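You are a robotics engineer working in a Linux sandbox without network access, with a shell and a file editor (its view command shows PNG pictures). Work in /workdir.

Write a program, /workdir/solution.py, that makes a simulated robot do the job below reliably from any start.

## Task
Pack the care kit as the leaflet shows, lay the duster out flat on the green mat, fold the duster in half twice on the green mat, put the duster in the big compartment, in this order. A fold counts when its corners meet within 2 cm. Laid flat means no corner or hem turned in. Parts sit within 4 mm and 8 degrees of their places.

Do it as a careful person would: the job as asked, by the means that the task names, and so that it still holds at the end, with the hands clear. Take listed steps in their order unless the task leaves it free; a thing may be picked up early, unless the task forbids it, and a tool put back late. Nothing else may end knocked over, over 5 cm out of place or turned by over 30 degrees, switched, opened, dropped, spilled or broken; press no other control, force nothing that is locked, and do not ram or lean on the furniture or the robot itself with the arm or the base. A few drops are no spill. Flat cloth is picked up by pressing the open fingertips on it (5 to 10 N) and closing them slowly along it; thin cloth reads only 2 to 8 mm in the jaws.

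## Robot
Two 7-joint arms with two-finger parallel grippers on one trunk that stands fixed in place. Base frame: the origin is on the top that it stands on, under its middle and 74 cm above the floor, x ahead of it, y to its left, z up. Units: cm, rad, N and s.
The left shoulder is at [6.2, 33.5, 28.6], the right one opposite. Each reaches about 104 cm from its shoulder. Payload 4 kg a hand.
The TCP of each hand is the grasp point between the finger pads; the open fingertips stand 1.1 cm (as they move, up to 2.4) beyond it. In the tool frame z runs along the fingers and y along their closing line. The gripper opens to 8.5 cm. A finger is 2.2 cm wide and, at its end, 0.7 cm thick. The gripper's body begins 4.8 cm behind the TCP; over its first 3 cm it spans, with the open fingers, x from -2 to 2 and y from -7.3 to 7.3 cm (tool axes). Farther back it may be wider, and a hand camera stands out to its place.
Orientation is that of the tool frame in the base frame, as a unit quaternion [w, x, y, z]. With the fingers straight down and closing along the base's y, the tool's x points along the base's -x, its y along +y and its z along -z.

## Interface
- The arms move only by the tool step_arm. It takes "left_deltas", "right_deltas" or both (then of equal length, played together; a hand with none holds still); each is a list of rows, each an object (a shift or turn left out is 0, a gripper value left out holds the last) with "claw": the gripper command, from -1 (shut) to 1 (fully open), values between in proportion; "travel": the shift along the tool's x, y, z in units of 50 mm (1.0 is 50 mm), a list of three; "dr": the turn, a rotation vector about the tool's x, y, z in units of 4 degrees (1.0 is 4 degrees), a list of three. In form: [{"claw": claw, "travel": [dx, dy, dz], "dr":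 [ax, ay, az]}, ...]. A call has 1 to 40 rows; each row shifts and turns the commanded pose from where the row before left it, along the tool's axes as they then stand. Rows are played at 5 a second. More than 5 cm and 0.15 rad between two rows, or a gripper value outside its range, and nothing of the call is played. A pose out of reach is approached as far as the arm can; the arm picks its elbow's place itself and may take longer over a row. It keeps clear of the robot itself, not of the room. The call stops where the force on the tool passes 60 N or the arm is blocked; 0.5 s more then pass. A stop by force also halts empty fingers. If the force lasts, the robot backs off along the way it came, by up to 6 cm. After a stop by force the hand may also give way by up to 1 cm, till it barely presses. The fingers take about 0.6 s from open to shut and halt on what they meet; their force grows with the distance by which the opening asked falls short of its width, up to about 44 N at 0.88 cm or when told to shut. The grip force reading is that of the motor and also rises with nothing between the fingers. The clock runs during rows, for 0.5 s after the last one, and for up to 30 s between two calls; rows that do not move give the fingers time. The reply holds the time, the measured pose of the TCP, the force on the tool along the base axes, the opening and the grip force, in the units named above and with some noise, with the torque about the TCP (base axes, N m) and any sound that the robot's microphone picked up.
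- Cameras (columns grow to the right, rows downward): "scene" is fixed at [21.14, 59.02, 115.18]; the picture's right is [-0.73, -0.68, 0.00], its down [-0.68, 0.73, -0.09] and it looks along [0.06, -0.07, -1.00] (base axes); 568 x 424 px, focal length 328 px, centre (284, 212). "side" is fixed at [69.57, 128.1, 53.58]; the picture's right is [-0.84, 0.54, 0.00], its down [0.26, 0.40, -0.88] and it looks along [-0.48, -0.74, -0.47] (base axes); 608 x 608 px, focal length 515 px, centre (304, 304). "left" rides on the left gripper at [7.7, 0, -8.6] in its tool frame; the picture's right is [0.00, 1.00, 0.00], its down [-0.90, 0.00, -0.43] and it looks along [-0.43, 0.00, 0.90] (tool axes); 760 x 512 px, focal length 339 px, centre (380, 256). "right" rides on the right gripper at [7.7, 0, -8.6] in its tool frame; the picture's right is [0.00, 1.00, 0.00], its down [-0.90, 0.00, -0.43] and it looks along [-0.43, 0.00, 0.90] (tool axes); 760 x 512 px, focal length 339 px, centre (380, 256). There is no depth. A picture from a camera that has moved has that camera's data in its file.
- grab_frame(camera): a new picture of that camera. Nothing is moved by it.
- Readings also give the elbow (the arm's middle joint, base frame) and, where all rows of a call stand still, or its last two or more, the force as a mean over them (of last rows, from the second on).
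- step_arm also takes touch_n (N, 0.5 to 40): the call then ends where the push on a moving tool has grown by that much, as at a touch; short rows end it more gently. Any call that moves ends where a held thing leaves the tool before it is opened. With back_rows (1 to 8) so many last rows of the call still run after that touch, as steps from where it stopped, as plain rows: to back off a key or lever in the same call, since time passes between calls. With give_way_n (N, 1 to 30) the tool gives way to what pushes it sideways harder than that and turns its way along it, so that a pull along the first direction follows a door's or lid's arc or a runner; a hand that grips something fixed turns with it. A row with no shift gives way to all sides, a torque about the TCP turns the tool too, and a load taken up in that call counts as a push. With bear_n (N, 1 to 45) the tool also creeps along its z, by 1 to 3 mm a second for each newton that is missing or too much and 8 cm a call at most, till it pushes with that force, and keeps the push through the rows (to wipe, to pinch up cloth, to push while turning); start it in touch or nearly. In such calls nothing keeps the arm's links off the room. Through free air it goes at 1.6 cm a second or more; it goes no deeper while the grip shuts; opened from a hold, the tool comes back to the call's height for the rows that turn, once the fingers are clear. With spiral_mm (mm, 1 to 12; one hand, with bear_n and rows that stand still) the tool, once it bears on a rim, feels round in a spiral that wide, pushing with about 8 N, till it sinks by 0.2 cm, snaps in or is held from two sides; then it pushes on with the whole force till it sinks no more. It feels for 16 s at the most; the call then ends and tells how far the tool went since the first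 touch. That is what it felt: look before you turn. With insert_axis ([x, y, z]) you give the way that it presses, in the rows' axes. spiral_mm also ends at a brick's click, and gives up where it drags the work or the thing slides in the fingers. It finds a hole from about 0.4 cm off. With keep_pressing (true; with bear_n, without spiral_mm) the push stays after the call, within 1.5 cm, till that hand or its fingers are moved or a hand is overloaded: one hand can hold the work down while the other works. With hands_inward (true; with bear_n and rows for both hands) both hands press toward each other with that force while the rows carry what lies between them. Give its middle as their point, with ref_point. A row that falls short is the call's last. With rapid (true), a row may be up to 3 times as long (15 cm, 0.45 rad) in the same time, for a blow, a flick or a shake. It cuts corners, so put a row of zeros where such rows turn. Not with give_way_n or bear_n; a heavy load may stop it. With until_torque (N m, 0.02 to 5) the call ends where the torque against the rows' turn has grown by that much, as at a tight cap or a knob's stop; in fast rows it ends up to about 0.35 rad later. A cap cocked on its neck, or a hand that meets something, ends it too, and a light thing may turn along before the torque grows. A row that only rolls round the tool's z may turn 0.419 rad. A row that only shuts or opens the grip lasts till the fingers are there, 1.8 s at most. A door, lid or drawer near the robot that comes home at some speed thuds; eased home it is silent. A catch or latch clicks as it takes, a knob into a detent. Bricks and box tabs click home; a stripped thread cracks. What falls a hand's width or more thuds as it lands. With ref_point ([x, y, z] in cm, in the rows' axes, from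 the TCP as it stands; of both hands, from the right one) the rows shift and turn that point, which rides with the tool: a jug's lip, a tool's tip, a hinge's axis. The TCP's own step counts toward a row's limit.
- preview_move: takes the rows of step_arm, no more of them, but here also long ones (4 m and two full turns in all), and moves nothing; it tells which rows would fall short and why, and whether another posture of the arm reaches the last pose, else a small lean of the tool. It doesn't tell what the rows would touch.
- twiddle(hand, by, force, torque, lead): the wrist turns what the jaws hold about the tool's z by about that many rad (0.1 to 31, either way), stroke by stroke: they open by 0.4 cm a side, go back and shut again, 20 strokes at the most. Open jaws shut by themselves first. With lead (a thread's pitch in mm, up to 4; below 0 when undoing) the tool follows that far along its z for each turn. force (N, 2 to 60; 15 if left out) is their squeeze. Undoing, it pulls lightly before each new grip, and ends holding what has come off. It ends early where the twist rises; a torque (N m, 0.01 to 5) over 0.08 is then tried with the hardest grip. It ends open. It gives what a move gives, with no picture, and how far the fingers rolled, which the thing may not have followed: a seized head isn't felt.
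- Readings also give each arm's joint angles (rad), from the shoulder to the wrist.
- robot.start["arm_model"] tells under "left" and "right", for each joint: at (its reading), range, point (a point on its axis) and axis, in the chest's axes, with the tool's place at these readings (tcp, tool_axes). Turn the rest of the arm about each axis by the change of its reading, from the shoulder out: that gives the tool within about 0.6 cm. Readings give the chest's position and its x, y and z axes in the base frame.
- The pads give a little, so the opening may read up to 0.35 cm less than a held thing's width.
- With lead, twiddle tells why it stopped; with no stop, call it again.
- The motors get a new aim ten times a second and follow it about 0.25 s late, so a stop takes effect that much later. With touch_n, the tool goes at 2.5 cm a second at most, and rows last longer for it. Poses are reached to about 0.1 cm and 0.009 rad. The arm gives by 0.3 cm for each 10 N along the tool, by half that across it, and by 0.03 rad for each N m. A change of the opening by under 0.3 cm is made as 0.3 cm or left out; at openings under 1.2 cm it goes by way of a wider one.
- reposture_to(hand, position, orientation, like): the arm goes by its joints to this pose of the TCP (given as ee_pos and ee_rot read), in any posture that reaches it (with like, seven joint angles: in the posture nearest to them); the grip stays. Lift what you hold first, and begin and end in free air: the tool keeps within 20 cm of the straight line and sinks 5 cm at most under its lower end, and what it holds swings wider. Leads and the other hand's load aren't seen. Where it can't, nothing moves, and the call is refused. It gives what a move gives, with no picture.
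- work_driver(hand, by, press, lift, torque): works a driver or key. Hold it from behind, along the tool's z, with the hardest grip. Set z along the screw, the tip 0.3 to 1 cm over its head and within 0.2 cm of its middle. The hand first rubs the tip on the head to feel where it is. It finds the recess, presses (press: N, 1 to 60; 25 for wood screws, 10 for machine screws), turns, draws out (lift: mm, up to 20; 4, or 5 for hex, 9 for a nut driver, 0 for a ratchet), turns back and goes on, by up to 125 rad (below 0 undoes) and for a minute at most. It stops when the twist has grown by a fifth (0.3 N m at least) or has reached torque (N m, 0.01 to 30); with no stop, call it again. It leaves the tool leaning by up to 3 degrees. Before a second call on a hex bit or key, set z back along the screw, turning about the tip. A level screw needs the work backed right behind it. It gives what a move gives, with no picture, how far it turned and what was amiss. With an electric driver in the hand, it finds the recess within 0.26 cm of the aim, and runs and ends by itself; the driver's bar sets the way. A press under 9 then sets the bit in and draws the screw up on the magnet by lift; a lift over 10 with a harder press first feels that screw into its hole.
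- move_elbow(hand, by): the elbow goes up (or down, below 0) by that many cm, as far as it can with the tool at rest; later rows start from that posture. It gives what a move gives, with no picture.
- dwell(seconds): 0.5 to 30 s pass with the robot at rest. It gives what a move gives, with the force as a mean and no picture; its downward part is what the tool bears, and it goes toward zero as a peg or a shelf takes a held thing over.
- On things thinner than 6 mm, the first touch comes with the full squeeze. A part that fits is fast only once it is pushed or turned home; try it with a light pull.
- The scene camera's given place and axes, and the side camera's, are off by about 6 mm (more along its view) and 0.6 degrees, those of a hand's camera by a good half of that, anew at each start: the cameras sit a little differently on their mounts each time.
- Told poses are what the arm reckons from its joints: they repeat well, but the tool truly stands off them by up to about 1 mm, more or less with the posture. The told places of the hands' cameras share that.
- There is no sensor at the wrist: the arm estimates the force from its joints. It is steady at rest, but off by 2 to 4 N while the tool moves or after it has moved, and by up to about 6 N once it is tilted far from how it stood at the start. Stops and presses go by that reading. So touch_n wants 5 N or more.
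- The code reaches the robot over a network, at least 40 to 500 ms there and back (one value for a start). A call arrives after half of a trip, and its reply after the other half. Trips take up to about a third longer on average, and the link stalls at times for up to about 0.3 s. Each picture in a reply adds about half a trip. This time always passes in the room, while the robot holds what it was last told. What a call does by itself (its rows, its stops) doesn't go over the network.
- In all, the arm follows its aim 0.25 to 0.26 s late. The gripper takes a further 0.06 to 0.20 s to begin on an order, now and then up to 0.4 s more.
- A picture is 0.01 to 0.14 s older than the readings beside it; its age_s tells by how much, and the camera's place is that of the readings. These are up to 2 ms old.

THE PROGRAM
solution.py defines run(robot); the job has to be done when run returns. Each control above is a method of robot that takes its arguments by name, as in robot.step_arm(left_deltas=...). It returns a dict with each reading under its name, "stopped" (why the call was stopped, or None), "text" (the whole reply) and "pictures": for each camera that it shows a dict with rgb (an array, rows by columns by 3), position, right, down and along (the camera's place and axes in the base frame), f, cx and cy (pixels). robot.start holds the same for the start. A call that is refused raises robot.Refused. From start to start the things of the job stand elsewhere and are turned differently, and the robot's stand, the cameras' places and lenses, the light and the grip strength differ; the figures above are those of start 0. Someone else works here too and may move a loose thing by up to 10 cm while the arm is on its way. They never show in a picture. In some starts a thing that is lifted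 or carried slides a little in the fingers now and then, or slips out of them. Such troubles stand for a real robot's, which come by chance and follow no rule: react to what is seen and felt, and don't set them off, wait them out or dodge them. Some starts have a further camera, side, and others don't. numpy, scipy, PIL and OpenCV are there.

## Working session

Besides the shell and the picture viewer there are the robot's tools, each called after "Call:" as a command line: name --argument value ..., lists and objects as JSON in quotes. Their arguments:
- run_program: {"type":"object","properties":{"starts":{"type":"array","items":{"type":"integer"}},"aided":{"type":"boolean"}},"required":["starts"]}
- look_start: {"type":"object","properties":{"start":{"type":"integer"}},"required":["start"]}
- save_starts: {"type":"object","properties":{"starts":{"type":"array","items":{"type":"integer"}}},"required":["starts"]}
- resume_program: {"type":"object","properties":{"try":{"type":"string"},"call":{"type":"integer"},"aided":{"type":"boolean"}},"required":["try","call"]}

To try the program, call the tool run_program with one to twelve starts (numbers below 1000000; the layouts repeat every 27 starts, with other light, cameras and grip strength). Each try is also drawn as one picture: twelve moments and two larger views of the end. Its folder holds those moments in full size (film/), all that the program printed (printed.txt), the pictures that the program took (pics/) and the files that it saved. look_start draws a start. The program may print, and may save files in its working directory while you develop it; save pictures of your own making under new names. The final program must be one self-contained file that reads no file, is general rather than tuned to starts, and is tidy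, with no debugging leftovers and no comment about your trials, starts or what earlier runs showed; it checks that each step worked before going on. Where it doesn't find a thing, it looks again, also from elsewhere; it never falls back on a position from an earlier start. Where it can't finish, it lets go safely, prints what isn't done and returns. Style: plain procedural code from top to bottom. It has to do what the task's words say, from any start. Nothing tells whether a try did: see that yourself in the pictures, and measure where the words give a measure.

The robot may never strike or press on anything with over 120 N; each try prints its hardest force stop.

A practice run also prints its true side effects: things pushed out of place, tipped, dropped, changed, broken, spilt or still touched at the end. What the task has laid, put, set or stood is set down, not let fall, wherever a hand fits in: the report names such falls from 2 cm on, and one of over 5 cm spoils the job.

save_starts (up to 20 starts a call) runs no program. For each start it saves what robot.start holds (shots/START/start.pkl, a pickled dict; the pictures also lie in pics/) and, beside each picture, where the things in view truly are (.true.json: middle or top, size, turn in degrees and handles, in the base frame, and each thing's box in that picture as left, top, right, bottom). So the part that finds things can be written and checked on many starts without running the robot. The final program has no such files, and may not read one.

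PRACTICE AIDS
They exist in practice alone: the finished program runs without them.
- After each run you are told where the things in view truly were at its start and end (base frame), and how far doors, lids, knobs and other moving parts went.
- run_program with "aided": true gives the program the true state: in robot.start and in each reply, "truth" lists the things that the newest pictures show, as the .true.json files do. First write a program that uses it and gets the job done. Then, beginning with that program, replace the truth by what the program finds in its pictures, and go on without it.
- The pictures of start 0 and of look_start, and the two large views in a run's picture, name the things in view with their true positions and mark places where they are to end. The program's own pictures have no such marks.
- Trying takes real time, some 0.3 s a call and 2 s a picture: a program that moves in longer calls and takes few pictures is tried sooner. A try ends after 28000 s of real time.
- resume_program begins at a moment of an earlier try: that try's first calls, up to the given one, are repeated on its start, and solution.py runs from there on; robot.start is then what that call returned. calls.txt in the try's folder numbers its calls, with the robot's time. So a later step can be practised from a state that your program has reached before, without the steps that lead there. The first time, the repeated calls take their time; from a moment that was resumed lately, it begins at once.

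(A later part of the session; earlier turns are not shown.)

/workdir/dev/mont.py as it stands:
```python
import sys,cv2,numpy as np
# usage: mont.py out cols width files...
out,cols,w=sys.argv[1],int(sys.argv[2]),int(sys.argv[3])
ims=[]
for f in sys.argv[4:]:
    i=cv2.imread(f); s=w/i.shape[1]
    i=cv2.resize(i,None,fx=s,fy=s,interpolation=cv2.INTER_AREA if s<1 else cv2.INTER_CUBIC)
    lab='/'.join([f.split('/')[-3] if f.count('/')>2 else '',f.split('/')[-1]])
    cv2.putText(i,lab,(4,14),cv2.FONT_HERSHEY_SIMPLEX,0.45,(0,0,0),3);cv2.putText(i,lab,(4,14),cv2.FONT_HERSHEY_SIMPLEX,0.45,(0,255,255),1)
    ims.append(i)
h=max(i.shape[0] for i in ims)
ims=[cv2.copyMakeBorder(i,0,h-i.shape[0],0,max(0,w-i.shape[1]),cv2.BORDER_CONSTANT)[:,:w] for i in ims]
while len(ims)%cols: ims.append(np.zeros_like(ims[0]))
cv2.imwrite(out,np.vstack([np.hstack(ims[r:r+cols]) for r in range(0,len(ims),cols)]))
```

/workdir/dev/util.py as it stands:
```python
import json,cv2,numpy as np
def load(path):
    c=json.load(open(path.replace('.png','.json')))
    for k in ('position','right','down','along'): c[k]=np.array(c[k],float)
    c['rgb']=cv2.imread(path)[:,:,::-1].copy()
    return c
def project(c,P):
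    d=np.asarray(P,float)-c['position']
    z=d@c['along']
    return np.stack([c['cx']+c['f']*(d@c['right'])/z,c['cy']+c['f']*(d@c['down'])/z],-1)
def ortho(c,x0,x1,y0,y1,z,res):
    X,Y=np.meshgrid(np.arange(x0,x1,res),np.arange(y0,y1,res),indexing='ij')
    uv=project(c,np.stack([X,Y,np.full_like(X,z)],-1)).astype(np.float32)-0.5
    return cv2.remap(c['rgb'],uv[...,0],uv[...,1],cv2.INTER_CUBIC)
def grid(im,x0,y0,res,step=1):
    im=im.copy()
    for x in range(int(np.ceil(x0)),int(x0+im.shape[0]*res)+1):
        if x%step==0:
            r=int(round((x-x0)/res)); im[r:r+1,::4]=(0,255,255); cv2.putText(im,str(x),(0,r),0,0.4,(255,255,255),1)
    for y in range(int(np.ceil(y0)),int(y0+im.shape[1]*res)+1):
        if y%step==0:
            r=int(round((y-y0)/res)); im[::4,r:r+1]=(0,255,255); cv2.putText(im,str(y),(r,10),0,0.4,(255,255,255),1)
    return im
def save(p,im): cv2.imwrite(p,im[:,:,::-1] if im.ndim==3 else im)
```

Call:
run_program --starts '[1,2,3,4]' --aided true

```text
start 1: the program ran to its end; ended at 47 s after 21 calls; force stops 0; side effects: orange duster is still touched; picture: runs/005_start1/film.png
truly, at the start (base frame, cm): string wax stick middle [11.3, 97.1, 3.2], turned -39.0 degrees; cleaner bottle middle [-5.5, 83.9, 4.3], turned -74.0 degrees; lemon oil bottle middle [32.3, 96.5, 3.8], turned -24.0 degrees; pick tin middle [5.5, 87.5, 1.5], turned -25.0 degrees; steel slide middle [12.1, 92.8, 2.8], turned -87.0 degrees; fret eraser middle [20.6, 97.4, 1.4], turned 137.0 degrees; string winder middle [20.3, 88.8, 1.1], turned -173.0 degrees; duster middle [20.9, 14.8, 2.3], its own corners [[12.5, 11.1, 0.6], [16.4, 16.3, 0.1], [24.0, 23.3, 0.1], [21.7, 5.9, 0.1]], 21% lying open; green mat top [17.7, 43.0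, 0.2], turned 90.0 degrees; big compartment top [25.2, 72.5, 0.6], turned 90.0 degrees; folded teal t-shirt middle [20.0, -12.5, 3.1], turned 91.0 degrees; folded teal t-shirt middle [19.7, -12.9, 1.0], turned 89.0 degrees; care case middle [18.7, 72.5, 1.3], turned 90.0 degrees
truly, at the end (base frame, cm): string wax stick middle [11.3, 97.1, 3.2], turned -39.0 degrees; cleaner bottle middle [-5.5, 83.9, 4.3], turned -74.0 degrees; lemon oil bottle middle [32.3, 96.5, 3.8], turned -24.0 degrees; pick tin middle [5.5, 87.5, 1.5], turned -25.0 degrees; steel slide middle [12.1, 92.8, 2.8], turned -87.0 degrees; fret eraser middle [20.6, 97.4, 1.4], turned 137.0 degrees; string winder middle [20.3, 88.8, 1.1], turned -173.0 degrees; duster middle [31.4, 39.2, 1.0], its own corners [[25.9, 58.1, 1.2], [31.9, 45.9, 0.3], [28.5, 20.5, 3.8], [30.2, 46.6, 0.3]], 36% lying open; green mat top [17.7, 43.0, 0.2], turned 90.0 degrees; big compartment top [25.2, 72.5, 0.6], turned 90.0 degrees; folded teal t-shirt middle [20.0, -12.5, 3.1], turned 91.0 degrees; folded teal t-shirt middle [19.7, -12.9, 1.0], turned 89.0 degrees; care case middle [18.7, 72.5, 1.3], turned 90.0 degrees; leaflet middle [-12.1, 58.0, 13.3], turned 88.0 degrees
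 -0.2, 2.4] None 19.6
   duster [[12.5, 11.0, 0.6], [16.4, 16.3, 0.1], [23.6, 22.0, 1.2], [23.3, 5.1, 0.1]] 0.22 top 6.4 real 31
go right [23.73 22.55 12.  ] err [-0.07  0.03  0.01] [ 0.002 -0.003  0.002] q [1.456, 0.824, 0.38, 1.26, -0.307, 1.11, 0.171] None t 21.3 F [-1.7, -1.4, 0.4] open 0.3 []
   duster [[12.5, 11.1, 0.6], [16.4, 16.3, 0.1], [23.5, 22.0, 10.8], [23.6, 5.5, 0.1]] 0.21 top 10.8 real 37
go right [28 15 48] err [ 0.19  0.03 -0.06] [-0.003  0.002 -0.004] q [0.733, 0.068, -0.136, 1.536, -0.585, 0.965, 2.466] None t 25.3 F [-0.2, 1.3, -1.0] open 0.3 []
   duster [[34.6, 23.3, 9.7], [29.1, 17.3, 22.2], [28.7, 15.8, 47.2], [29.0, 20.0, 21.2]] 0.11 top 47.2 real 54
go left [28 48 22] err [-0.07 -0.02 -0.09] [ 0.    -0.006 -0.007] q [-0.937, 0.728, 0.244, 1.733, -0.482, 1.791, -0.164] None t 27.8 F [-2.3, -2.2, -0.9] open 8.51 []
   duster [[32.8, 23.6, 9.7], [28.0, 16.9, 22.2], [28.7, 15.7, 47.2], [28.9, 19.9, 21.2]] 0.11 top 47.2 real 61
go right [28 15 48] err [-0.04  0.05  0.07] [ 0.005 -0.002 -0.001] q [1.023, 0.054, -0.384, 1.555, 0.586, 0.923, 0.728] None t 31.6 F [-2.7, -1.3, 1.8] open 0.3 []
   duster [[37.6, 16.8, 9.7], [28.9, 16.8, 22.5], [28.9, 15.2, 47.3], [32.8, 18.6, 21.6]] 0.11 top 47.3 real 71
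go left [28 72 25] err [-0.04  0.09  0.03] [-0.007 -0.001  0.003] q [-0.766, 0.398, 0.433, 1.574, -0.178, 1.215, -0.342] None t 34.6 F [-0.5, -0.4, 0.8] open 8.51 []
go right [28 54 44] err [ 0.03  0.   -0.13] [ 0.001 -0.004  0.002] q [0.925, 0.956, -0.915, 0.796, 0.606, 0.419, 1.681] None t 37.6 F [-0.1, 0.7, -1.5] open 0.3 []
   duster [[33.0, 65.4, 7.0], [29.0, 57.1, 18.7], [28.5, 55.0, 43.5], [28.7, 60.9, 18.3]] 0.11 top 43.5 real 87
go right [28 48 28] err [-0.1  -0.09  0.12] [-0.006  0.004 -0.003] q [0.853, 0.934, -0.759, 1.161, 0.63, 0.272, 1.552] None t 39.9 F [0.7, 1.0, -0.4] open 0.3 []
   duster [[32.7, 62.4, 2.7], [31.0, 46.9, 2.4], [28.4, 48.8, 27.5], [28.3, 46.8, 1.8]] 0.14 top 27.5 real 95
go right [28 20  5] err [ 0.04  0.12 -0.18] [-0.001  0.004  0.001] q [0.745, 0.871, -0.592, 1.669, 0.661, 0.501, 1.494] None t 43.4 F [-0.1, -0.2, 1.3] open 0.3 []
   duster [[25.9, 58.1, 1.2], [31.9, 45.9, 0.3], [28.5, 20.5, 3.8], [30.2, 46.6, 0.3]] 0.36 top 3.8 real 108
go left [28 45 25] err [-0.05 -0.12 -0.08] [-0.     0.003  0.002] q [-0.29, -0.073, 0.195, 2.129, 0.016, 1.086, -1.096] None t 45.8 F [0.0, 2.1, -0.6] open 8.51 []
   duster [[25.9, 58.1, 1.2], [31.9, 45.9, 0.3], [28.5, 20.5, 3.8], [30.2, 46.6, 0.3]] 0.36 top 3.8 real 120

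start 2: the program ran to its end; ended at 46 s after 21 calls; force stops 0; side effects: orange duster is still touched; picture: runs/005_start2/film.png
truly, at the start (base frame, cm): string wax stick middle [37.8, 91.0, 3.2], turned 4.0 degrees; cleaner bottle middle [-3.2, 95.6, 4.3], turned 31.0 degrees; lemon oil bottle middle [18.8, 93.0, 3.8], turned 83.0 degrees; pick tin middle [12.0, 92.4, 1.5], turned 27.0 degrees; steel slide middle [24.1, 97.7, 2.8], turned -95.0 degrees; fret eraser middle [8.5, 99.2, 1.4], turned -104.0 degrees; string winder middle [32.9, 99.2, 1.1], turned 172.0 degrees; duster middle [26.6, 16.5, 2.2], its own corners [[18.0, 14.0, 0.1], [21.7, 19.1, 0.1], [30.4, 24.4, 1.1], [27.4, 4.6, 0.1]], 20% lying open; green mat top [17.7, 48.0, 0.2], turned 90.0 degrees; big compartment top [25.2, 77.5, 0.6], turned 90.0 degrees; care case middle [18.7, 77.5, 1.3], turned 90.0 degrees; folded teal t-shirt middle [20.0, -7.5, 3.1], turned 91.0 degrees; leaflet middle [-13.9, 59.7, 13.3], turned 85.0 degrees; folded teal t-shirt middle [19.7, -7.9, 1.0], turned 89.0 degrees
truly, at the end (base frame, cm): string wax stick middle [37.8, 91.0, 3.2], turned 4.0 degrees; cleaner bottle middle [-3.2, 95.6, 4.3], turned 31.0 degrees; lemon oil bottle middle [18.8, 93.0, 3.8], turned 83.0 degrees; pick tin middle [12.0, 92.4, 1.5], turned 27.0 degrees; steel slide middle [24.1, 97.7, 2.8], turned -95.0 degrees; fret eraser middle [8.5, 99.2, 1.4], turned -104.0 degrees; string winder middle [32.9, 99.2, 1.1], turned 172.0 degrees; duster middle [26.6, 15.7, 1.8], its own corners [[17.7, 14.0, 0.1], [21.7, 19.1, 0.1], [31.6, 21.6, 2.5], [28.5, 2.7, 0.1]], 22% lying open; green mat top [17.7, 48.0, 0.2], turned 90.0 degrees; big compartment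 top [25.2, 77.5, 0.6], turned 90.0 degrees; folded teal t-shirt middle [20.0, -7.5, 3.1], turned 91.0 degrees; folded teal t-shirt middle [19.7, -7.9, 1.0], turned 89.0 degrees; care case middle [18.7, 77.5, 1.3], turned 90.0 degrees
 3.48 []
claw [27.35, 5.44, 2.56] 0.03 1.2 [1.2, 0.4, 2.7] None 19.7
   duster [[17.9, 14.0, 0.1], [21.7, 19.1, 0.1], [31.6, 23.7, 2.5], [27.3, 4.4, 0.1]] 0.2 top 7.8 real 37
go right [27.35  5.4  12.  ] err [ 0.03 -0.03  0.  ] [0.    0.    0.001] q [1.307, 0.545, 0.358, 1.819, -0.251, 0.824, 0.813] None t 21.5 F [0.5, 1.2, -0.3] open 0.0 []
   duster [[17.9, 14.1, 0.1], [21.7, 19.1, 0.1], [31.5, 23.8, 2.4], [27.2, 3.9, 0.1]] 0.21 top 7.8 real 43
go right [28 15 48] err [-0.13 -0.01  0.03] [ 0.004 -0.004  0.005] q [0.995, 0.052, 0.141, 1.552, -0.618, 0.972, 2.499] None t 24.8 F [1.2, 0.9, -1.9] open 0.0 []
   duster [[17.9, 14.1, 0.1], [21.7, 19.1, 0.1], [31.5, 23.8, 2.4], [27.2, 3.9, 0.1]] 0.21 top 7.8 real 47
go left [28 48 22] err [0.04 0.03 0.04] [-0.005 -0.004 -0.   ] q [-1.269, 0.747, -0.267, 1.716, -0.351, 1.676, -0.443] None t 27.2 F [0.4, 0.4, 1.3] open 8.52 []
   duster [[17.9, 14.1, 0.1], [21.7, 19.1, 0.1], [31.5, 23.8, 2.4], [27.2, 3.9, 0.1]] 0.21 top 7.8 real 50
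go right [28 15 48] err [-0.01 -0.02  0.03] [0.    0.001 0.002] q [1.243, 0.044, -0.145, 1.56, 0.553, 0.918, 0.757] None t 31.0 F [0.3, -0.7, -3.5] open 0.0 []
   duster [[17.9, 14.1, 0.1], [21.7, 19.1, 0.1], [31.5, 23.8, 2.4], [27.2, 3.9, 0.1]] 0.21 top 7.8 real 55
go left [28 72 25] err [ 0.01 -0.01  0.07] [ 0.    -0.003 -0.001] q [-1.169, 0.386, -0.154, 1.569, 0.059, 1.189, -0.567] None t 34.2 F [0.8, -0.4, 1.2] open 8.52 []
go right [28 54 44] err [ 0.17  0.03 -0.21] [-0.002 -0.006 -0.002] q [0.958, 0.925, -0.775, 0.792, 0.382, 0.398, 1.803] None t 37.3 F [2.5, 2.1, -1.9] open 0.0 []
   duster [[17.9, 14.1, 0.1], [21.7, 19.1, 0.1], [31.5, 23.8, 2.4], [27.2, 3.9, 0.1]] 0.21 top 7.8 real 62
go right [28 48 28] err [-0.06 -0.07  0.11] [-0.001  0.002 -0.004] q [0.888, 0.908, -0.665, 1.168, 0.41, 0.239, 1.714] None t 39.5 F [2.1, 0.3, -2.5] open 0.0 []
   duster [[17.9, 14.1, 0.1], [21.7, 19.1, 0.1], [31.5, 23.8, 2.4], [27.2, 3.9, 0.1]] 0.21 top 7.8 real 64
go right [28 20  5] err [-0.03 -0.08 -0.08] [0.003 0.002 0.002] q [0.834, 0.82, -0.429, 1.684, 0.408, 0.438, 1.698] None t 43.0 F [1.8, 1.2, 0.1] open 0.0 []
   duster [[17.7, 14.0, 0.1], [21.7, 19.1, 0.1], [31.6, 21.6, 2.6], [28.5, 2.6, 0.1]] 0.22 top 6.3 real 67
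go left [28 45 25] err [-0.05  0.01 -0.07] [ 0.001  0.001 -0.001] q [-0.846, -0.059, -0.321, 2.114, -0.019, 1.086, -1.035] None t 45.2 F [0.3, -0.9, 0.7] open 8.52 []
   duster [[17.7, 14.0, 0.1], [21.7, 19.1, 0.1], [31.6, 21.6, 2.5], [28.5, 2.6, 0.1]] 0.22 top 6.4 real 77

start 3: the program ran to its end; ended at 43 s after 21 calls; force stops 0; side effects: none; picture: runs/005_start3/film.png
truly, at the start (base frame, cm): string wax stick middle [16.0, 87.8, 3.2], turned 7.0 degrees; cleaner bottle middle [2.7, 84.4, 4.3], turned -70.0 degrees; lemon oil bottle middle [10.5, 96.0, 3.8], turned 105.0 degrees; pick tin middle [21.5, 87.2, 1.5], turned 87.0 degrees; steel slide middle [15.1, 92.9, 2.8], turned 88.0 degrees; fret eraser middle [28.2, 90.1, 1.4], turned -70.0 degrees; string winder middle [39.1, 91.7, 1.1], turned 58.0 degrees; duster middle [29.1, 12.0, 2.3], its own corners [[21.3, 8.4, 0.1], [23.7, 17.4, 0.1], [30.7, 21.2, 0.1], [30.7, 1.8, 0.1]], 20% lying open; green mat top [22.7, 43.0, 0.2], turned 90.0 degrees; big compartment top [30.2, 72.5, 0.6], turned 90.0 degrees; leaflet middle [-12.1, 67.0, 13.3], turned 89.0 degrees; folded teal t-shirt middle [25.0, -12.5, 3.1], turned 91.0 degrees; care case middle [23.7, 72.5, 1.3], turned 90.0 degrees; folded teal t-shirt middle [24.7, -12.9, 1.0], turned 89.0 degrees
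truly, at the end (base frame, cm): string wax stick middle [16.0, 87.8, 3.2], turned 7.0 degrees; cleaner bottle middle [2.7, 84.4, 4.3], turned -70.0 degrees; lemon oil bottle middle [10.5, 96.0, 3.8], turned 105.0 degrees; pick tin middle [21.5, 87.2, 1.5], turned 87.0 degrees; steel slide middle [15.1, 92.9, 2.8], turned 88.0 degrees; fret eraser middle [28.2, 90.1, 1.4], turned -70.0 degrees; string winder middle [39.1, 91.7, 1.1], turned 58.0 degrees; duster middle [29.0, 11.8, 2.2], its own corners [[21.2, 8.5, 0.1], [23.7, 17.4, 0.1], [31.4, 20.7, 0.1], [30.4, 0.5, 0.1]], 20% lying open; green mat top [22.7, 43.0, 0.2], turned 90.0 degrees; big compartment top [30.2, 72.5, 0.6], turned 90.0 degrees; folded teal t-shirt middle [25.0, -12.5, 3.1], turned 91.0 degrees; folded teal t-shirt middle [24.7, -12.9, 1.0], turned 89.0 degrees; care case middle [23.7, 72.5, 1.3], turned 90.0 degrees
] open 3.43 []
claw [30.63, 2.67, 2.6] 0.08 1.0 [-0.8, 0.1, 6.1] None 19.6
   duster [[21.1, 8.5, 0.1], [23.7, 17.4, 0.1], [31.4, 20.7, 0.1], [30.8, 1.3, 0.1]] 0.2 top 7.4 real 34
go right [30.58  2.59 12.  ] err [-0.02 -0.06 -0.11] [ 0.    -0.003  0.   ] q [1.19, 0.529, 0.323, 1.845, -0.223, 0.801, 0.974] None t 21.2 F [-0.1, 0.3, 0.9] open 0.04 []
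   duster [[21.2, 8.5, 0.1], [23.7, 17.4, 0.1], [31.4, 20.7, 0.1], [30.4, 0.5, 0.1]] 0.2 top 7.4 real 38
go right [28 15 48] err [ 0.16  0.11 -0.07] [-0.005  0.004  0.002] q [0.949, 0.065, 0.098, 1.539, -0.613, 0.979, 2.489] None t 24.2 F [-1.6, -0.8, -0.1] open 0.04 []
   duster [[21.2, 8.5, 0.1], [23.7, 17.4, 0.1], [31.4, 20.7, 0.1], [30.4, 0.5, 0.1]] 0.2 top 7.4 real 42
go left [28 48 22] err [ 0.04 -0.01  0.01] [-0.     0.     0.004] q [-1.255, 0.74, -0.243, 1.721, -0.36, 1.676, -0.433] None t 26.6 F [-0.4, 2.6, -2.1] open 8.5 []
   duster [[21.2, 8.5, 0.1], [23.7, 17.4, 0.1], [31.4, 20.7, 0.1], [30.4, 0.5, 0.1]] 0.2 top 7.4 real 44
go right [28 15 48] err [ 0.04  0.04 -0.02] [0.    0.001 0.002] q [1.213, 0.045, -0.178, 1.56, 0.56, 0.916, 0.752] None t 29.6 F [0.1, 0.4, -0.4] open 0.04 []
   duster [[21.2, 8.5, 0.1], [23.7, 17.4, 0.1], [31.4, 20.7, 0.1], [30.4, 0.5, 0.1]] 0.2 top 7.4 real 50
go left [28 72 25] err [0.16 0.05 0.03] [-0.003 -0.003 -0.004] q [-1.134, 0.387, -0.106, 1.564, 0.038, 1.196, -0.545] None t 32.1 F [-1.0, -0.4, -1.2] open 8.5 []
go right [28 54 44] err [-0.06 -0.04  0.06] [-0.002  0.003 -0.001] q [0.955, 0.923, -0.787, 0.794, 0.398, 0.401, 1.787] None t 34.9 F [-1.2, 0.1, 0.5] open 0.04 []
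   duster [[21.2, 8.5, 0.1], [23.7, 17.4, 0.1], [31.4, 20.7, 0.1], [30.4, 0.5, 0.1]] 0.2 top 7.4 real 57
go right [28 48 28] err [0.06 0.   0.  ] [ 0.003 -0.003  0.005] q [0.878, 0.916, -0.684, 1.164, 0.435, 0.239, 1.714] None t 36.9 F [-0.1, -1.0, 0.4] open 0.04 []
   duster [[21.2, 8.5, 0.1], [23.7, 17.4, 0.1], [31.4, 20.7, 0.1], [30.4, 0.5, 0.1]] 0.2 top 7.4 real 59
go right [28 20  5] err [-0.03 -0.01 -0.03] [ 0.003  0.001 -0.004] q [0.826, 0.824, -0.447, 1.682, 0.445, 0.445, 1.662] None t 40.1 F [0.5, -1.5, -0.5] open 0.04 []
   duster [[21.2, 8.5, 0.1], [23.7, 17.4, 0.1], [31.4, 20.7, 0.1], [30.4, 0.5, 0.1]] 0.2 top 7.4 real 62
go left [28 45 25] err [-0.02 -0.1  -0.03] [ 0.001 -0.001 -0.004] q [-0.836, -0.065, -0.312, 2.115, -0.021, 1.086, -1.033] None t 42.3 F [0.9, 1.4, 2.2] open 8.5 []
   duster [[21.2, 8.5, 0.1], [23.7, 17.4, 0.1], [31.4, 20.7, 0.1], [30.4, 0.5, 0.1]] 0.2 top 7.4 real 67

start 4: the program ran to its end; ended at 45 s after 21 calls; force stops 0; side effects: none; picture: runs/005_start4/film.png
truly, at the start (base frame, cm): string wax stick middle [26.2, 94.6, 3.2], turned -139.0 degrees; cleaner bottle middle [12.6, 87.4, 4.3], turned -90.0 degrees; lemon oil bottle middle [35.0, 97.3, 3.8], turned 161.0 degrees; pick tin middle [20.3, 89.6, 1.5], turned 109.0 degrees; steel slide middle [8.6, 95.1, 2.8], turned -39.0 degrees; fret eraser middle [27.1, 85.8, 1.4], turned 90.0 degrees; string winder middle [38.0, 88.4, 1.1], turned -98.0 degrees; duster middle [33.4, 13.4, 2.0], its own corners [[25.3, 7.7, 1.4], [28.7, 14.6, 0.1], [32.6, 21.8, 0.1], [38.0, 4.3, 0.6]], 22% lying open; green mat top [22.7, 43.0, 0.2], turned 90.0 degrees; big compartment top [30.2, 72.5, 0.6], turned 90.0 degrees; folded teal t-shirt middle [25.0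, -12.5, 3.1], turned 91.0 degrees; leaflet middle [-10.3, 69.3, 13.3], turned 89.0 degrees; folded teal t-shirt middle [24.7, -12.9, 1.0], turned 89.0 degrees; care case middle [23.7, 72.5, 1.3], turned 90.0 degrees
truly, at the end (base frame, cm): string wax stick middle [26.2, 94.6, 3.2], turned -139.0 degrees; cleaner bottle middle [12.6, 87.4, 4.3], turned -90.0 degrees; lemon oil bottle middle [35.0, 97.3, 3.8], turned 161.0 degrees; pick tin middle [20.3, 89.6, 1.5], turned 109.0 degrees; steel slide middle [8.6, 95.1, 2.8], turned -39.0 degrees; fret eraser middle [27.1, 85.8, 1.4], turned 90.0 degrees; string winder middle [38.0, 88.4, 1.1], turned -98.0 degrees; duster middle [33.2, 13.2, 1.9], its own corners [[25.1, 7.8, 1.1], [28.7, 14.6, 0.1], [32.7, 21.8, 0.1], [35.7, 3.5, 0.1]], 22% lying open; green mat top [22.7, 43.0, 0.2], turned 90.0 degrees; big compartment top [30.2, 72.5, 0.6], turned 90.0 degrees; folded teal t-shirt middle [25.0, -12.5, 3.1], turned 91.0 degrees; folded teal t-shirt middle [24.7, -12.9, 1.0], turned 89.0 degrees; care case middle [23.7, 72.5, 1.3], turned 90.0 degrees
 3.49 []
claw [37.76, 5.17, 2.68] 0.06 0.8 [0.7, -0.9, 6.9] None 18.0
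   duster [[25.1, 7.8, 1.1], [28.7, 14.6, 0.1], [32.7, 21.8, 0.1], [35.7, 3.7, 0.1]] 0.21 top 5.2 real 35
go right [37.64  5.01 12.  ] err [-0.12 -0.13 -0.25] [-0.005  0.003  0.002] q [1.026, 0.639, 0.239, 1.62, -0.178, 0.909, 1.318] None t 19.8 F [-2.1, -0.7, 1.0] open 0.03 []
   duster [[25.1, 7.8, 1.1], [28.7, 14.6, 0.1], [32.7, 21.8, 0.1], [35.7, 3.5, 0.1]] 0.22 top 5.3 real 41
go right [28 15 48] err [ 0.03  0.02 -0.22] [ 0.001 -0.002 -0.001] q [0.784, 0.061, -0.084, 1.55, -0.597, 0.956, 2.48] None t 23.3 F [3.3, 1.3, 3.1] open 0.03 []
   duster [[25.1, 7.8, 1.1], [28.7, 14.6, 0.1], [32.7, 21.8, 0.1], [35.7, 3.5, 0.1]] 0.22 top 5.3 real 44
go left [28 48 22] err [-0.01 -0.09  0.07] [-0.001 -0.003 -0.004] q [-1.367, 0.775, -0.431, 1.714, -0.295, 1.641, -0.539] None t 25.6 F [4.3, 1.1, 1.4] open 8.51 []
   duster [[25.1, 7.8, 1.1], [28.7, 14.6, 0.1], [32.7, 21.8, 0.1], [35.7, 3.5, 0.1]] 0.22 top 5.3 real 47
go right [28 15 48] err [-0.02 -0.06  0.15] [-0.004  0.002  0.004] q [1.061, 0.051, -0.339, 1.548, 0.565, 0.93, 0.756] None t 29.9 F [0.1, 2.2, 2.8] open 0.03 []
   duster [[25.1, 7.8, 1.1], [28.7, 14.6, 0.1], [32.7, 21.8, 0.1], [35.7, 3.5, 0.1]] 0.22 top 5.3 real 53
go left [28 72 25] err [-0.01 -0.03 -0.03] [0.003 0.006 0.002] q [-1.279, 0.403, -0.323, 1.566, 0.14, 1.196, -0.644] None t 32.8 F [-1.2, 0.4, -0.3] open 8.51 []
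go right [28 54 44] err [ 0.15 -0.01  0.18] [ 0.001 -0.002 -0.001] q [0.939, 0.942, -0.857, 0.785, 0.503, 0.417, 1.74] None t 35.5 F [2.9, 4.2, 1.6] open 0.03 []
   duster [[25.1, 7.8, 1.1], [28.7, 14.6, 0.1], [32.7, 21.8, 0.1], [35.7, 3.5, 0.1]] 0.22 top 5.3 real 61
go right [28 48 28] err [-0.1   0.01 -0.05] [ 0.002  0.003 -0.001] q [0.867, 0.925, -0.717, 1.166, 0.531, 0.248, 1.628] None t 37.6 F [4.2, 2.0, 1.7] open 0.03 []
   duster [[25.1, 7.8, 1.1], [28.7, 14.6, 0.1], [32.7, 21.8, 0.1], [35.7, 3.5, 0.1]] 0.22 top 5.3 real 63
go right [28 20  5] err [-0.1   0.03  0.02] [ 0.003  0.002 -0.002] q [0.792, 0.84, -0.506, 1.681, 0.539, 0.464, 1.585] None t 41.7 F [0.1, -0.9, 2.0] open 0.03 []
   duster [[25.1, 7.8, 1.1], [28.7, 14.6, 0.1], [32.7, 21.8, 0.1], [35.7, 3.5, 0.1]] 0.22 top 5.3 real 67
go left [28 45 25] err [ 0.01 -0.06  0.03] [0.001 0.001 0.002] q [-1.002, -0.061, -0.468, 2.107, -0.028, 1.091, -1.025] None t 43.8 F [-1.4, 0.8, 0.2] open 8.51 []
   duster [[25.1, 7.8, 1.1], [28.7, 14.6, 0.1], [32.7, 21.8, 0.1], [35.7, 3.5, 0.1]] 0.22 top 5.3 real 71
```

```bash
cd /workdir; cat runs/005_start1/calls.txt | head -12; P=runs/005_start1/pics; python3 dev/mont.py /tmp/a.png 3 640 $(ls $P/*.png | grep -v 000_)
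```

```text
1 2.9 s step_arm
2 6.9 s step_arm
3 9.8 s step_arm
4 10.2 s grab_frame
5 14.0 s step_arm
6 15.7 s step_arm
7 19.6 s step_arm
8 21.3 s step_arm
9 25.3 s step_arm
10 27.8 s step_arm
11 28.2 s grab_frame
12 28.7 s grab_frame
```

View /tmp/a.png

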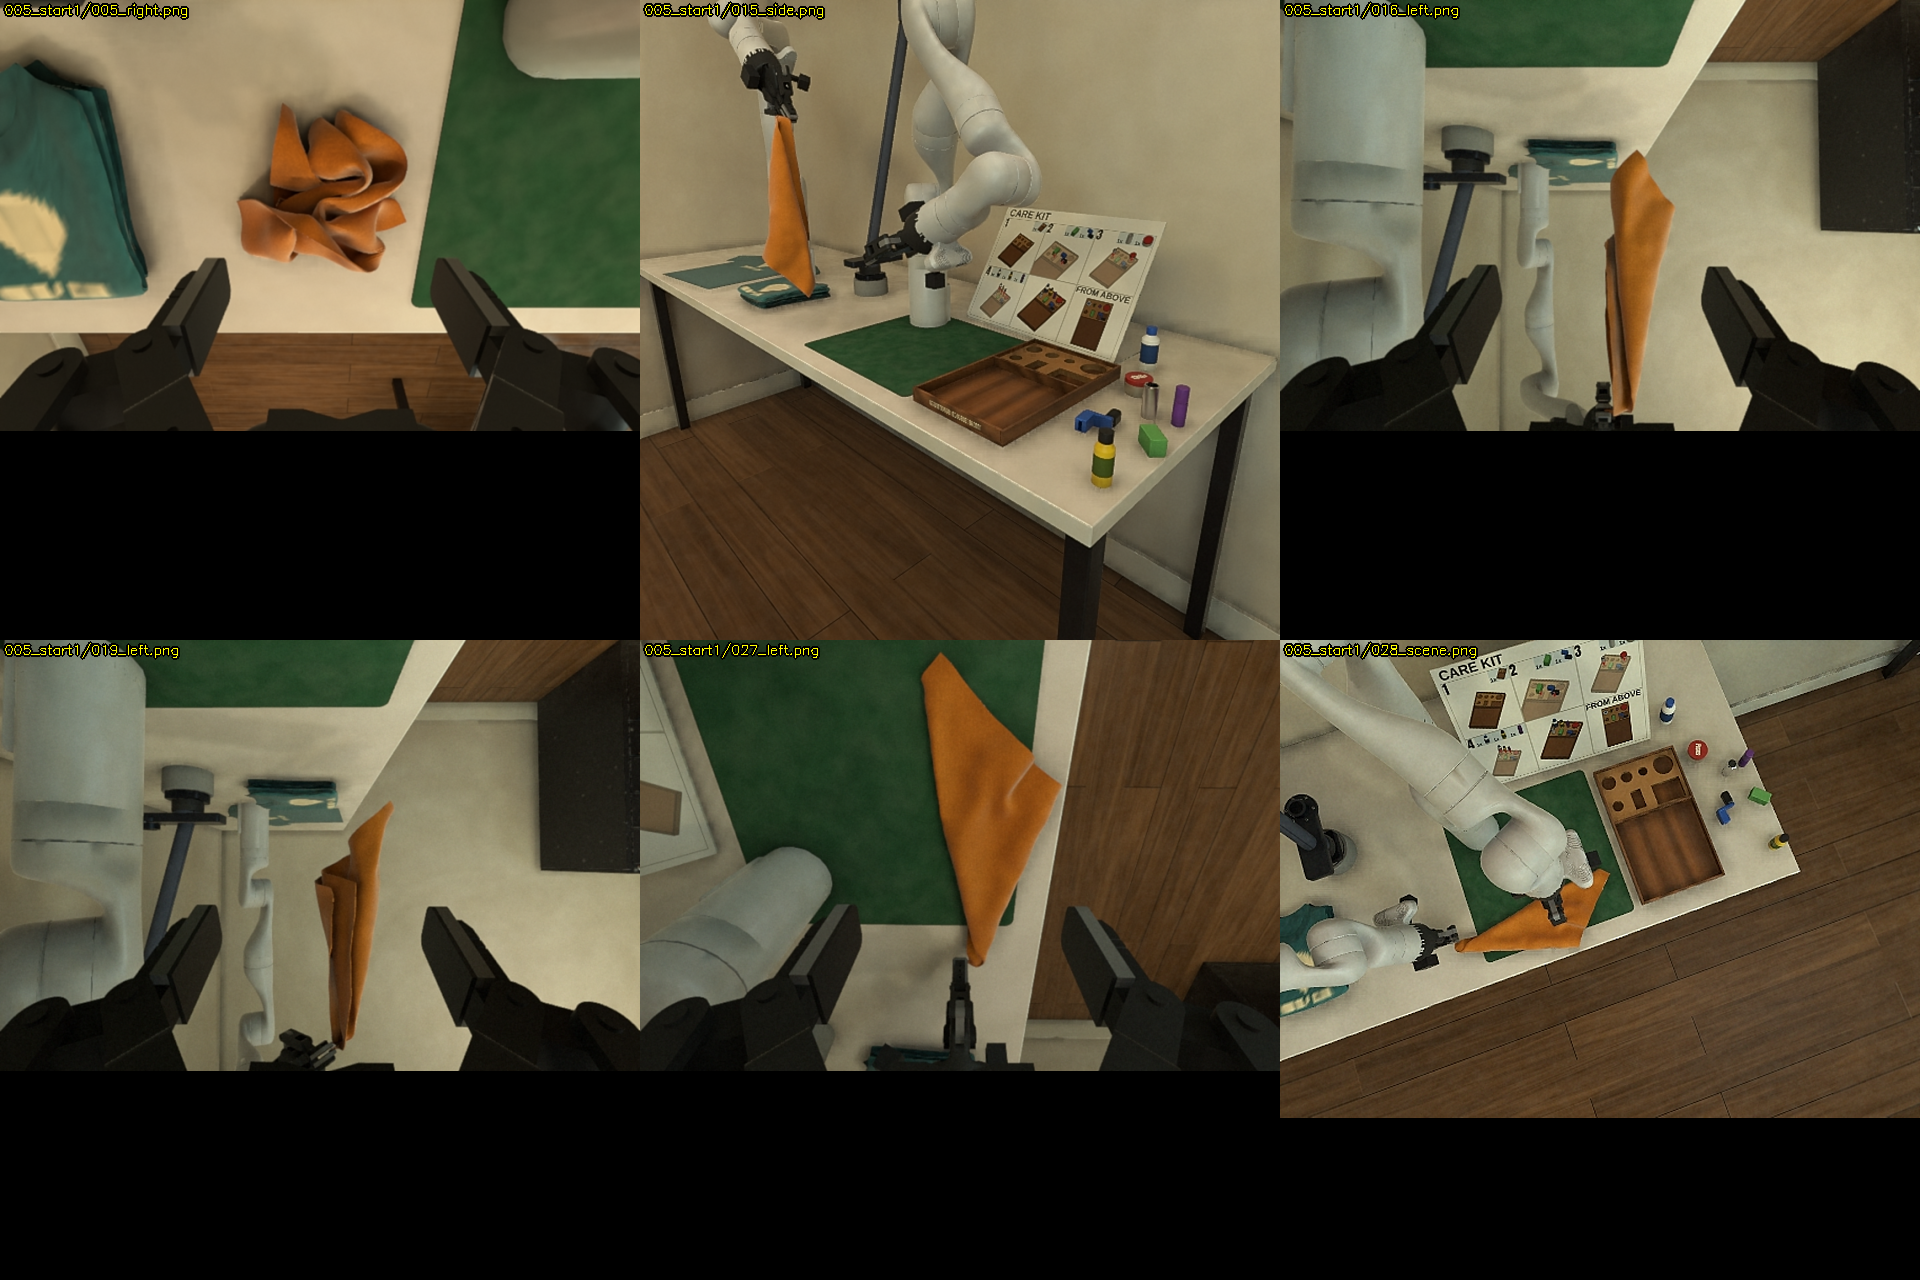

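```bash
cd /workdir
cat > src/head.py <<'EOF'
import cv2
import numpy as np
from scipy import ndimage, optimize
from scipy.spatial.transform import Rotation

HANDS = ("left", "right")
S = {}

EOF
cat > src/motion.py <<'EOF'

# ---------------------------------------------------------------- poses and moves
# A pose is [x, y, z, yaw, lean_x, lean_y]: the fingers point down, tipped toward the lean by its length in rad.
# At yaw 0 the hand camera looks toward +x and the fingers close along y.

def rot(v):
    return Rotation.from_rotvec(np.asarray(v, float)).as_matrix()


def rotvec(R):
    return Rotation.from_matrix(R).as_rotvec()


def unit(v):
    v = np.asarray(v, float)
    return v / (np.linalg.norm(v) + 1e-12)


def heading(angle):
    return np.array([np.cos(angle), np.sin(angle)])


def bearing(v):
    return np.arctan2(v[1], v[0])


def wrap(angle, period=2 * np.pi):
    return (angle + period / 2) % period - period / 2


def pose(xy, z, yaw, lean=(0, 0)):
    return np.array([xy[0], xy[1], z, yaw, lean[0], lean[1]], float)


def raised(p, dz):
    return p + [0, 0, dz, 0, 0, 0]


def axes(p):
    return rot([p[5], -p[4], 0]) @ rot([0, 0, p[3]]) @ np.diag([-1.0, 1.0, -1.0])


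def measured(hand):
    """The pose that the arm reports, with the yaw unwound to match its last joint."""
    r = S["reply"]
    R = Rotation.from_quat(np.roll(r[hand + "_ee_rot"], -1)).as_matrix()
    lean = unit(R[:2, 2]) * np.arctan2(np.linalg.norm(R[:2, 2]), -R[2, 2])
    yaw = bearing(-(rot([-lean[1], lean[0], 0]) @ R)[:, 0])
    xyz = r[hand + "_ee_pos"]
    wrist = np.array(xyz) - 31 * R[:, 2]
    joint = r[hand + "_joint angles"][6] * (-1 if hand == "left" else 1)
    near = bearing(wrist - S["arm"][hand]["point"][0]) - np.pi + joint
    return pose(xyz, xyz[2], near + wrap(yaw - near), lean)


def opening(hand):
    return S["reply"][hand + "_opening"]


def force(hand):
    return np.array(S["reply"][hand + "_contact_force"])


def rows_along(poses, gaps=None):
    """step_arm rows that lead through the poses, one row for each after the first."""
    rows = []
    for i in range(1, len(poses)):
        R = axes(poses[i - 1])
        row = {"travel": (R.T @ (poses[i][:3] - poses[i - 1][:3]) / 5).tolist(),
               "dr": (rotvec(R.T @ axes(poses[i])) / np.radians(4)).tolist()}
        if gaps is not None:
            row["claw"] = float(np.clip(gaps[i - 1] / 4.25 - 1, -1, 1))
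        rows.append(row)
    return rows


def move(paths, step=4.0, gap=None, **options):
    """Plays straight legs through each hand's waypoints, the hands in step. Tells whether no stop came."""
    paths = {h: np.vstack([S["aim"][h], p]) for h, p in paths.items()}
    dense = {h: [p[0]] for h, p in paths.items()}
    for leg in range(1, len(next(iter(paths.values())))):
        spans = [p[leg] - p[leg - 1] for p in paths.values()]
        count = max(max(np.linalg.norm(d[:3]) / step, (abs(d[3]) + np.linalg.norm(d[4:])) / 0.145) for d in spans)
        count = max(1, int(np.ceil(count)))
        for h, p in paths.items():
            dense[h] += list(np.linspace(p[leg - 1], p[leg], count + 1)[1:])
    total = len(next(iter(dense.values()))) - 1
    gaps = None if gap is None else np.interp(np.linspace(0, 1, total), np.linspace(0, 1, np.size(gap)), np.ravel(gap))
    rows = {h: rows_along(d, gaps) for h, d in dense.items()}
    for first in range(0, total, 40):
        S["reply"] = S["robot"].step_arm(**{h + "_deltas": r[first:first + 40] for h, r in rows.items()}, **options)
        short = False
        for h in paths:
            S["aim"][h] = dense[h][min(first + 40, total)]
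            off = measured(h) - S["aim"][h]
            short |= np.linalg.norm(off[:3]) > 1.2 or np.abs(off[3:]).max() > 0.08
        log("move", {h: (S["aim"][h], measured(h) - S["aim"][h], force(h), opening(h)) for h in paths}, S["reply"]["stopped"])  # DEV
        if S["reply"]["stopped"] or short:
            log("SHORT", S["reply"]["text"] if short else "")  # DEV
            for h in paths:
                S["aim"][h] = measured(h)
            return False
    return True


def begin(robot):
    S.update(robot=robot, reply=robot.start)
    chest = np.array(robot.start["chest position"])
    S["arm"] = {}
    for hand in HANDS:
        m = robot.start["arm_model"][hand]
        S["arm"][hand] = dict(at=np.array(m["at"]), range=np.array(m["range"]), point=m["point"] + chest,
                              axis=[unit(a) for a in m["axis"]], tcp=m["tcp"] + chest, tool=np.array(m["tool_axes"]).T)
    S["aim"] = {hand: measured(hand) for hand in HANDS}

EOF
cat > dev/common.py <<'EOF'

import time
T0=time.time()
def fmt(a):
    if isinstance(a,dict): return "{"+", ".join(f"{k}: {fmt(v)}" for k,v in a.items())+"}"
    if isinstance(a,(list,tuple,np.ndarray)): return "["+" ".join(fmt(v) for v in a)+"]"
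    if isinstance(a,(float,np.floating)): return f"{a:.2f}"
    return str(a)
def log(*a):
    with open("log.txt","a") as f: f.write(f"[{S.get('calls',0)} t{S['reply'].get('clock',0):.0f} r{time.time()-T0:.0f}] "+" ".join(fmt(x) for x in a)+"\n")
def truth(name):
    d=[t for t in S["reply"].get("truth",[]) if t["name"]==name]
    return d[0] if d else None
def dus(tag=""):
    d=truth("duster")
    if d: log("DUSTER",tag, d["own_corners"], d["lies_open"], "top", d["top_z"])
    return d
class Counted:
    def __init__(s,r): s.r=r; s.start=r.start; s.Refused=r.Refused
    def __getattr__(s,n):
        f=getattr(s.r,n)
        def g(*a,**k):
            S["calls"]=S.get("calls",0)+1
            return f(*a,**k)
        return g
def snap(cam):
    return S["robot"].grab_frame(camera=cam)["pictures"][cam]
EOF
cat > dev/e4.py <<'EOF'
def prev(paths):
    return S["robot"].preview_move(**{h+"_deltas": rows_along([S["aim"][h]]+list(p)) for h,p in paths.items()})
def run(robot):
    begin(Counted(robot))
    log(S["aim"])
    move({"left":[pose((25,70),32,-0.8),pose((20,58),25,-1.57,(0,-0.2))]})
    move({"right":[pose((25,12),28,0)]})
    r=prev({"right":[pose((14.5,28),2.6,0,(0,0.3))]})
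    log(r)
    r=prev({"right":[pose((8,31),2.6,0,(0,0.3))]})
    log(r)
    r=prev({"right":[pose((28,31),2.6,0,(0,0.3))],"left":[pose((28,36),2.6,-1.57,(0,-0.3))]})
    log(r)
    r=prev({"right":[pose((38,61),2.6,0,(0,0.3))]})
    log(r)
EOF
cat src/head.py src/motion.py dev/common.py dev/e4.py > solution.py
```

```text
(no output)
```

Call:
run_program --starts '[1]'

```text
start 1: the program ran to its end; ended at 7 s after 6 calls; force stops 0; side effects: none; picture: runs/006_start1/film.png
truly, at the start (base frame, cm): string wax stick middle [11.3, 97.1, 3.2], turned -39.0 degrees; cleaner bottle middle [-5.5, 83.9, 4.3], turned -74.0 degrees; lemon oil bottle middle [32.3, 96.5, 3.8], turned -24.0 degrees; pick tin middle [5.5, 87.5, 1.5], turned -25.0 degrees; steel slide middle [12.1, 92.8, 2.8], turned -87.0 degrees; fret eraser middle [20.6, 97.4, 1.4], turned 137.0 degrees; string winder middle [20.3, 88.8, 1.1], turned -173.0 degrees; duster middle [20.9, 14.8, 2.3], its own corners [[12.5, 11.1, 0.6], [16.4, 16.3, 0.1], [24.0, 23.3, 0.1], [21.7, 5.9, 0.1]], 21% lying open; green mat top [17.7, 43.0, 0.2], turned 90.0 degrees; big compartment top [25.2, 72.5, 0.6], turned 90.0 degrees; folded teal t-shirt middle [20.0, -12.5, 3.1], turned 91.0 degrees; folded teal t-shirt middle [19.7, -12.9, 1.0], turned 89.0 degrees; care case middle [18.7, 72.5, 1.3], turned 90.0 degrees
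truly, at the end (base frame, cm): string wax stick middle [11.3, 97.1, 3.2], turned -39.0 degrees; cleaner bottle middle [-5.5, 83.9, 4.3], turned -74.0 degrees; lemon oil bottle middle [32.3, 96.5, 3.8], turned -24.0 degrees; pick tin middle [5.5, 87.5, 1.5], turned -25.0 degrees; steel slide middle [12.1, 92.8, 2.8], turned -87.0 degrees; fret eraser middle [20.6, 97.4, 1.4], turned 137.0 degrees; string winder middle [20.3, 88.8, 1.1], turned -173.0 degrees; duster middle [20.9, 14.8, 2.3], its own corners [[12.5, 11.1, 0.6], [16.4, 16.3, 0.1], [24.0, 23.3, 0.1], [21.7, 5.9, 0.1]], 21% lying open; green mat top [17.7, 43.0, 0.2], turned 90.0 degrees; big compartment top [25.2, 72.5, 0.6], turned 90.0 degrees; care case middle [18.7, 72.5, 1.3], turned 90.0 degrees; folded teal t-shirt middle [20.0, -12.5, 3.1], turned 91.0 degrees; leaflet middle [-12.1, 58.0, 13.3], turned 88.0 degrees; folded teal t-shirt middle [19.7, -12.9, 1.0], turned 89.0 degrees
```

```bash
cd /workdir; d=$(ls -d runs/* | tail -1); ls $d; cat $d/log.txt
```

```text
calls.txt
film
film.png
log.txt
pics
printed.txt
solution.py
[0 t0 r0] {left: [40.17 49.68 30.35 0.00 0.00 0.00], right: [37.60 0.92 26.65 0.00 0.00 0.00]}
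[1 t4 r3] move {left: [[20.00 58.00 25.00 -1.57 0.00 -0.20] [-0.03 -0.07 0.00 -0.00 -0.00 0.00] [0.20 -0.10 0.60] 8.51]} None
[2 t6 r5] move {right: [[25.00 12.00 28.00 0.00 0.00 0.00] [-0.03 0.03 0.04 -0.00 0.00 0.00] [-0.80 -1.90 0.60] 8.51]} None
[3 t6 r7] {stopped: None, text: every row is in reach, every row is in reach: , pictures: {}}
[4 t6 r7] {stopped: None, text: right hand would fall short: row 1 (row 1: the arm would meet the robot's body; short by 10.5 cm and 0.087 rad; no clear posture reaches the last pose from here), right hand would fall short: row 1 (row 1: the arm would meet the robot's body; short by 10.5 cm and 0.087 rad; no clear posture reaches the last pose from here), pictures: {}}
[5 t6 r8] {stopped: None, text: every row is in reach, every row is in reach: , pictures: {}}
[6 t6 r9] {stopped: None, text: right hand would fall short: row 1 (row 1: joint 4 at its end (1 is at the shoulder); short by 25.3 cm and 0.122 rad; no clear posture reaches the last pose from here), right hand would fall short: row 1 (row 1: joint 4 at its end (1 is at the shoulder); short by 25.3 cm and 0.122 rad; no clear posture reaches the last pose from here), pictures: {}}
```

```bash
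cd /workdir; cat > dev/e4.py <<'EOF'
def prev(paths):
    t=S["robot"].preview_move(**{h+"_deltas": rows_along([S["aim"][h]]+list(p)) for h,p in paths.items()})["text"]
    return "ok" if "every row" in t else t[t.find("("):][:75]
def run(robot):
    begin(Counted(robot))
    move({"left":[pose((25,70),32,-0.8),pose((18,58),10,-1.57,(0,-0.1))]})
    move({"right":[pose((28,22),15,0,(0,0.2))]})
    for xy in [(14,27),(12,27),(10,26),(14,32),(12.5,32),(13,39),(10,41)]:
        for yaw in (0,-1.57,-3.14):
            for ln in (0.25,0.55):
                u=unit(np.array([6,33])-xy); 
                d=unit(u+[0,0.5]) if xy[1]<35 else unit([-1,0.3])
                log(xy,yaw,ln,prev({"right":[pose(np.array(xy)+[10,-2],5,yaw,d*ln),pose(xy,2.5,yaw,d*ln)]}))
    for xy in [(12,52),(12,48),(20,43),(20,33),(24,27),(9,62)]:
        for ln in (0,0.2,0.4):
            u=unit(np.array([6,33])-xy)
            log("L",xy,ln,prev({"left":[pose(np.array(xy)-12*u,8,-1.57,u*ln),pose(xy,2.5,-1.57,u*ln)]}))
EOF
cat src/head.py src/motion.py dev/common.py dev/e4.py > solution.py
```

```text
(no output)
```

Call:
run_program --starts '[1]' --aided true

```text
start 1: the program ran to its end; ended at 29 s after 62 calls; force stops 0; side effects: none; picture: runs/007_start1/film.png
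truly, at the start (base frame, cm): string wax stick middle [11.3, 97.1, 3.2], turned -39.0 degrees; cleaner bottle middle [-5.5, 83.9, 4.3], turned -74.0 degrees; lemon oil bottle middle [32.3, 96.5, 3.8], turned -24.0 degrees; pick tin middle [5.5, 87.5, 1.5], turned -25.0 degrees; steel slide middle [12.1, 92.8, 2.8], turned -87.0 degrees; fret eraser middle [20.6, 97.4, 1.4], turned 137.0 degrees; string winder middle [20.3, 88.8, 1.1], turned -173.0 degrees; duster middle [20.9, 14.8, 2.3], its own corners [[12.5, 11.1, 0.6], [16.4, 16.3, 0.1], [24.0, 23.3, 0.1], [21.7, 5.9, 0.1]], 21% lying open; green mat top [17.7, 43.0, 0.2], turned 90.0 degrees; big compartment top [25.2, 72.5, 0.6], turned 90.0 degrees; folded teal t-shirt middle [20.0, -12.5, 3.1], turned 91.0 degrees; folded teal t-shirt middle [19.7, -12.9, 1.0], turned 89.0 degrees; care case middle [18.7, 72.5, 1.3], turned 90.0 degrees
truly, at the end (base frame, cm): string wax stick middle [11.3, 97.1, 3.2], turned -39.0 degrees; cleaner bottle middle [-5.5, 83.9, 4.3], turned -74.0 degrees; lemon oil bottle middle [32.3, 96.5, 3.8], turned -24.0 degrees; pick tin middle [5.5, 87.5, 1.5], turned -25.0 degrees; steel slide middle [12.1, 92.8, 2.8], turned -87.0 degrees; fret eraser middle [20.6, 97.4, 1.4], turned 137.0 degrees; string winder middle [20.3, 88.8, 1.1], turned -173.0 degrees; duster middle [20.9, 14.8, 2.3], its own corners [[12.5, 11.1, 0.6], [16.4, 16.3, 0.1], [24.0, 23.3, 0.1], [21.7, 5.9, 0.1]], 21% lying open; green mat top [17.7, 43.0, 0.2], turned 90.0 degrees; big compartment top [25.2, 72.5, 0.6], turned 90.0 degrees; care case middle [18.7, 72.5, 1.3], turned 90.0 degrees; leaflet middle [-12.1, 58.0, 13.3], turned 88.0 degrees; folded teal t-shirt middle [20.0, -12.5, 3.1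], turned 91.0 degrees; folded teal t-shirt middle [19.7, -12.9, 1.0], turned 89.0 degrees
```

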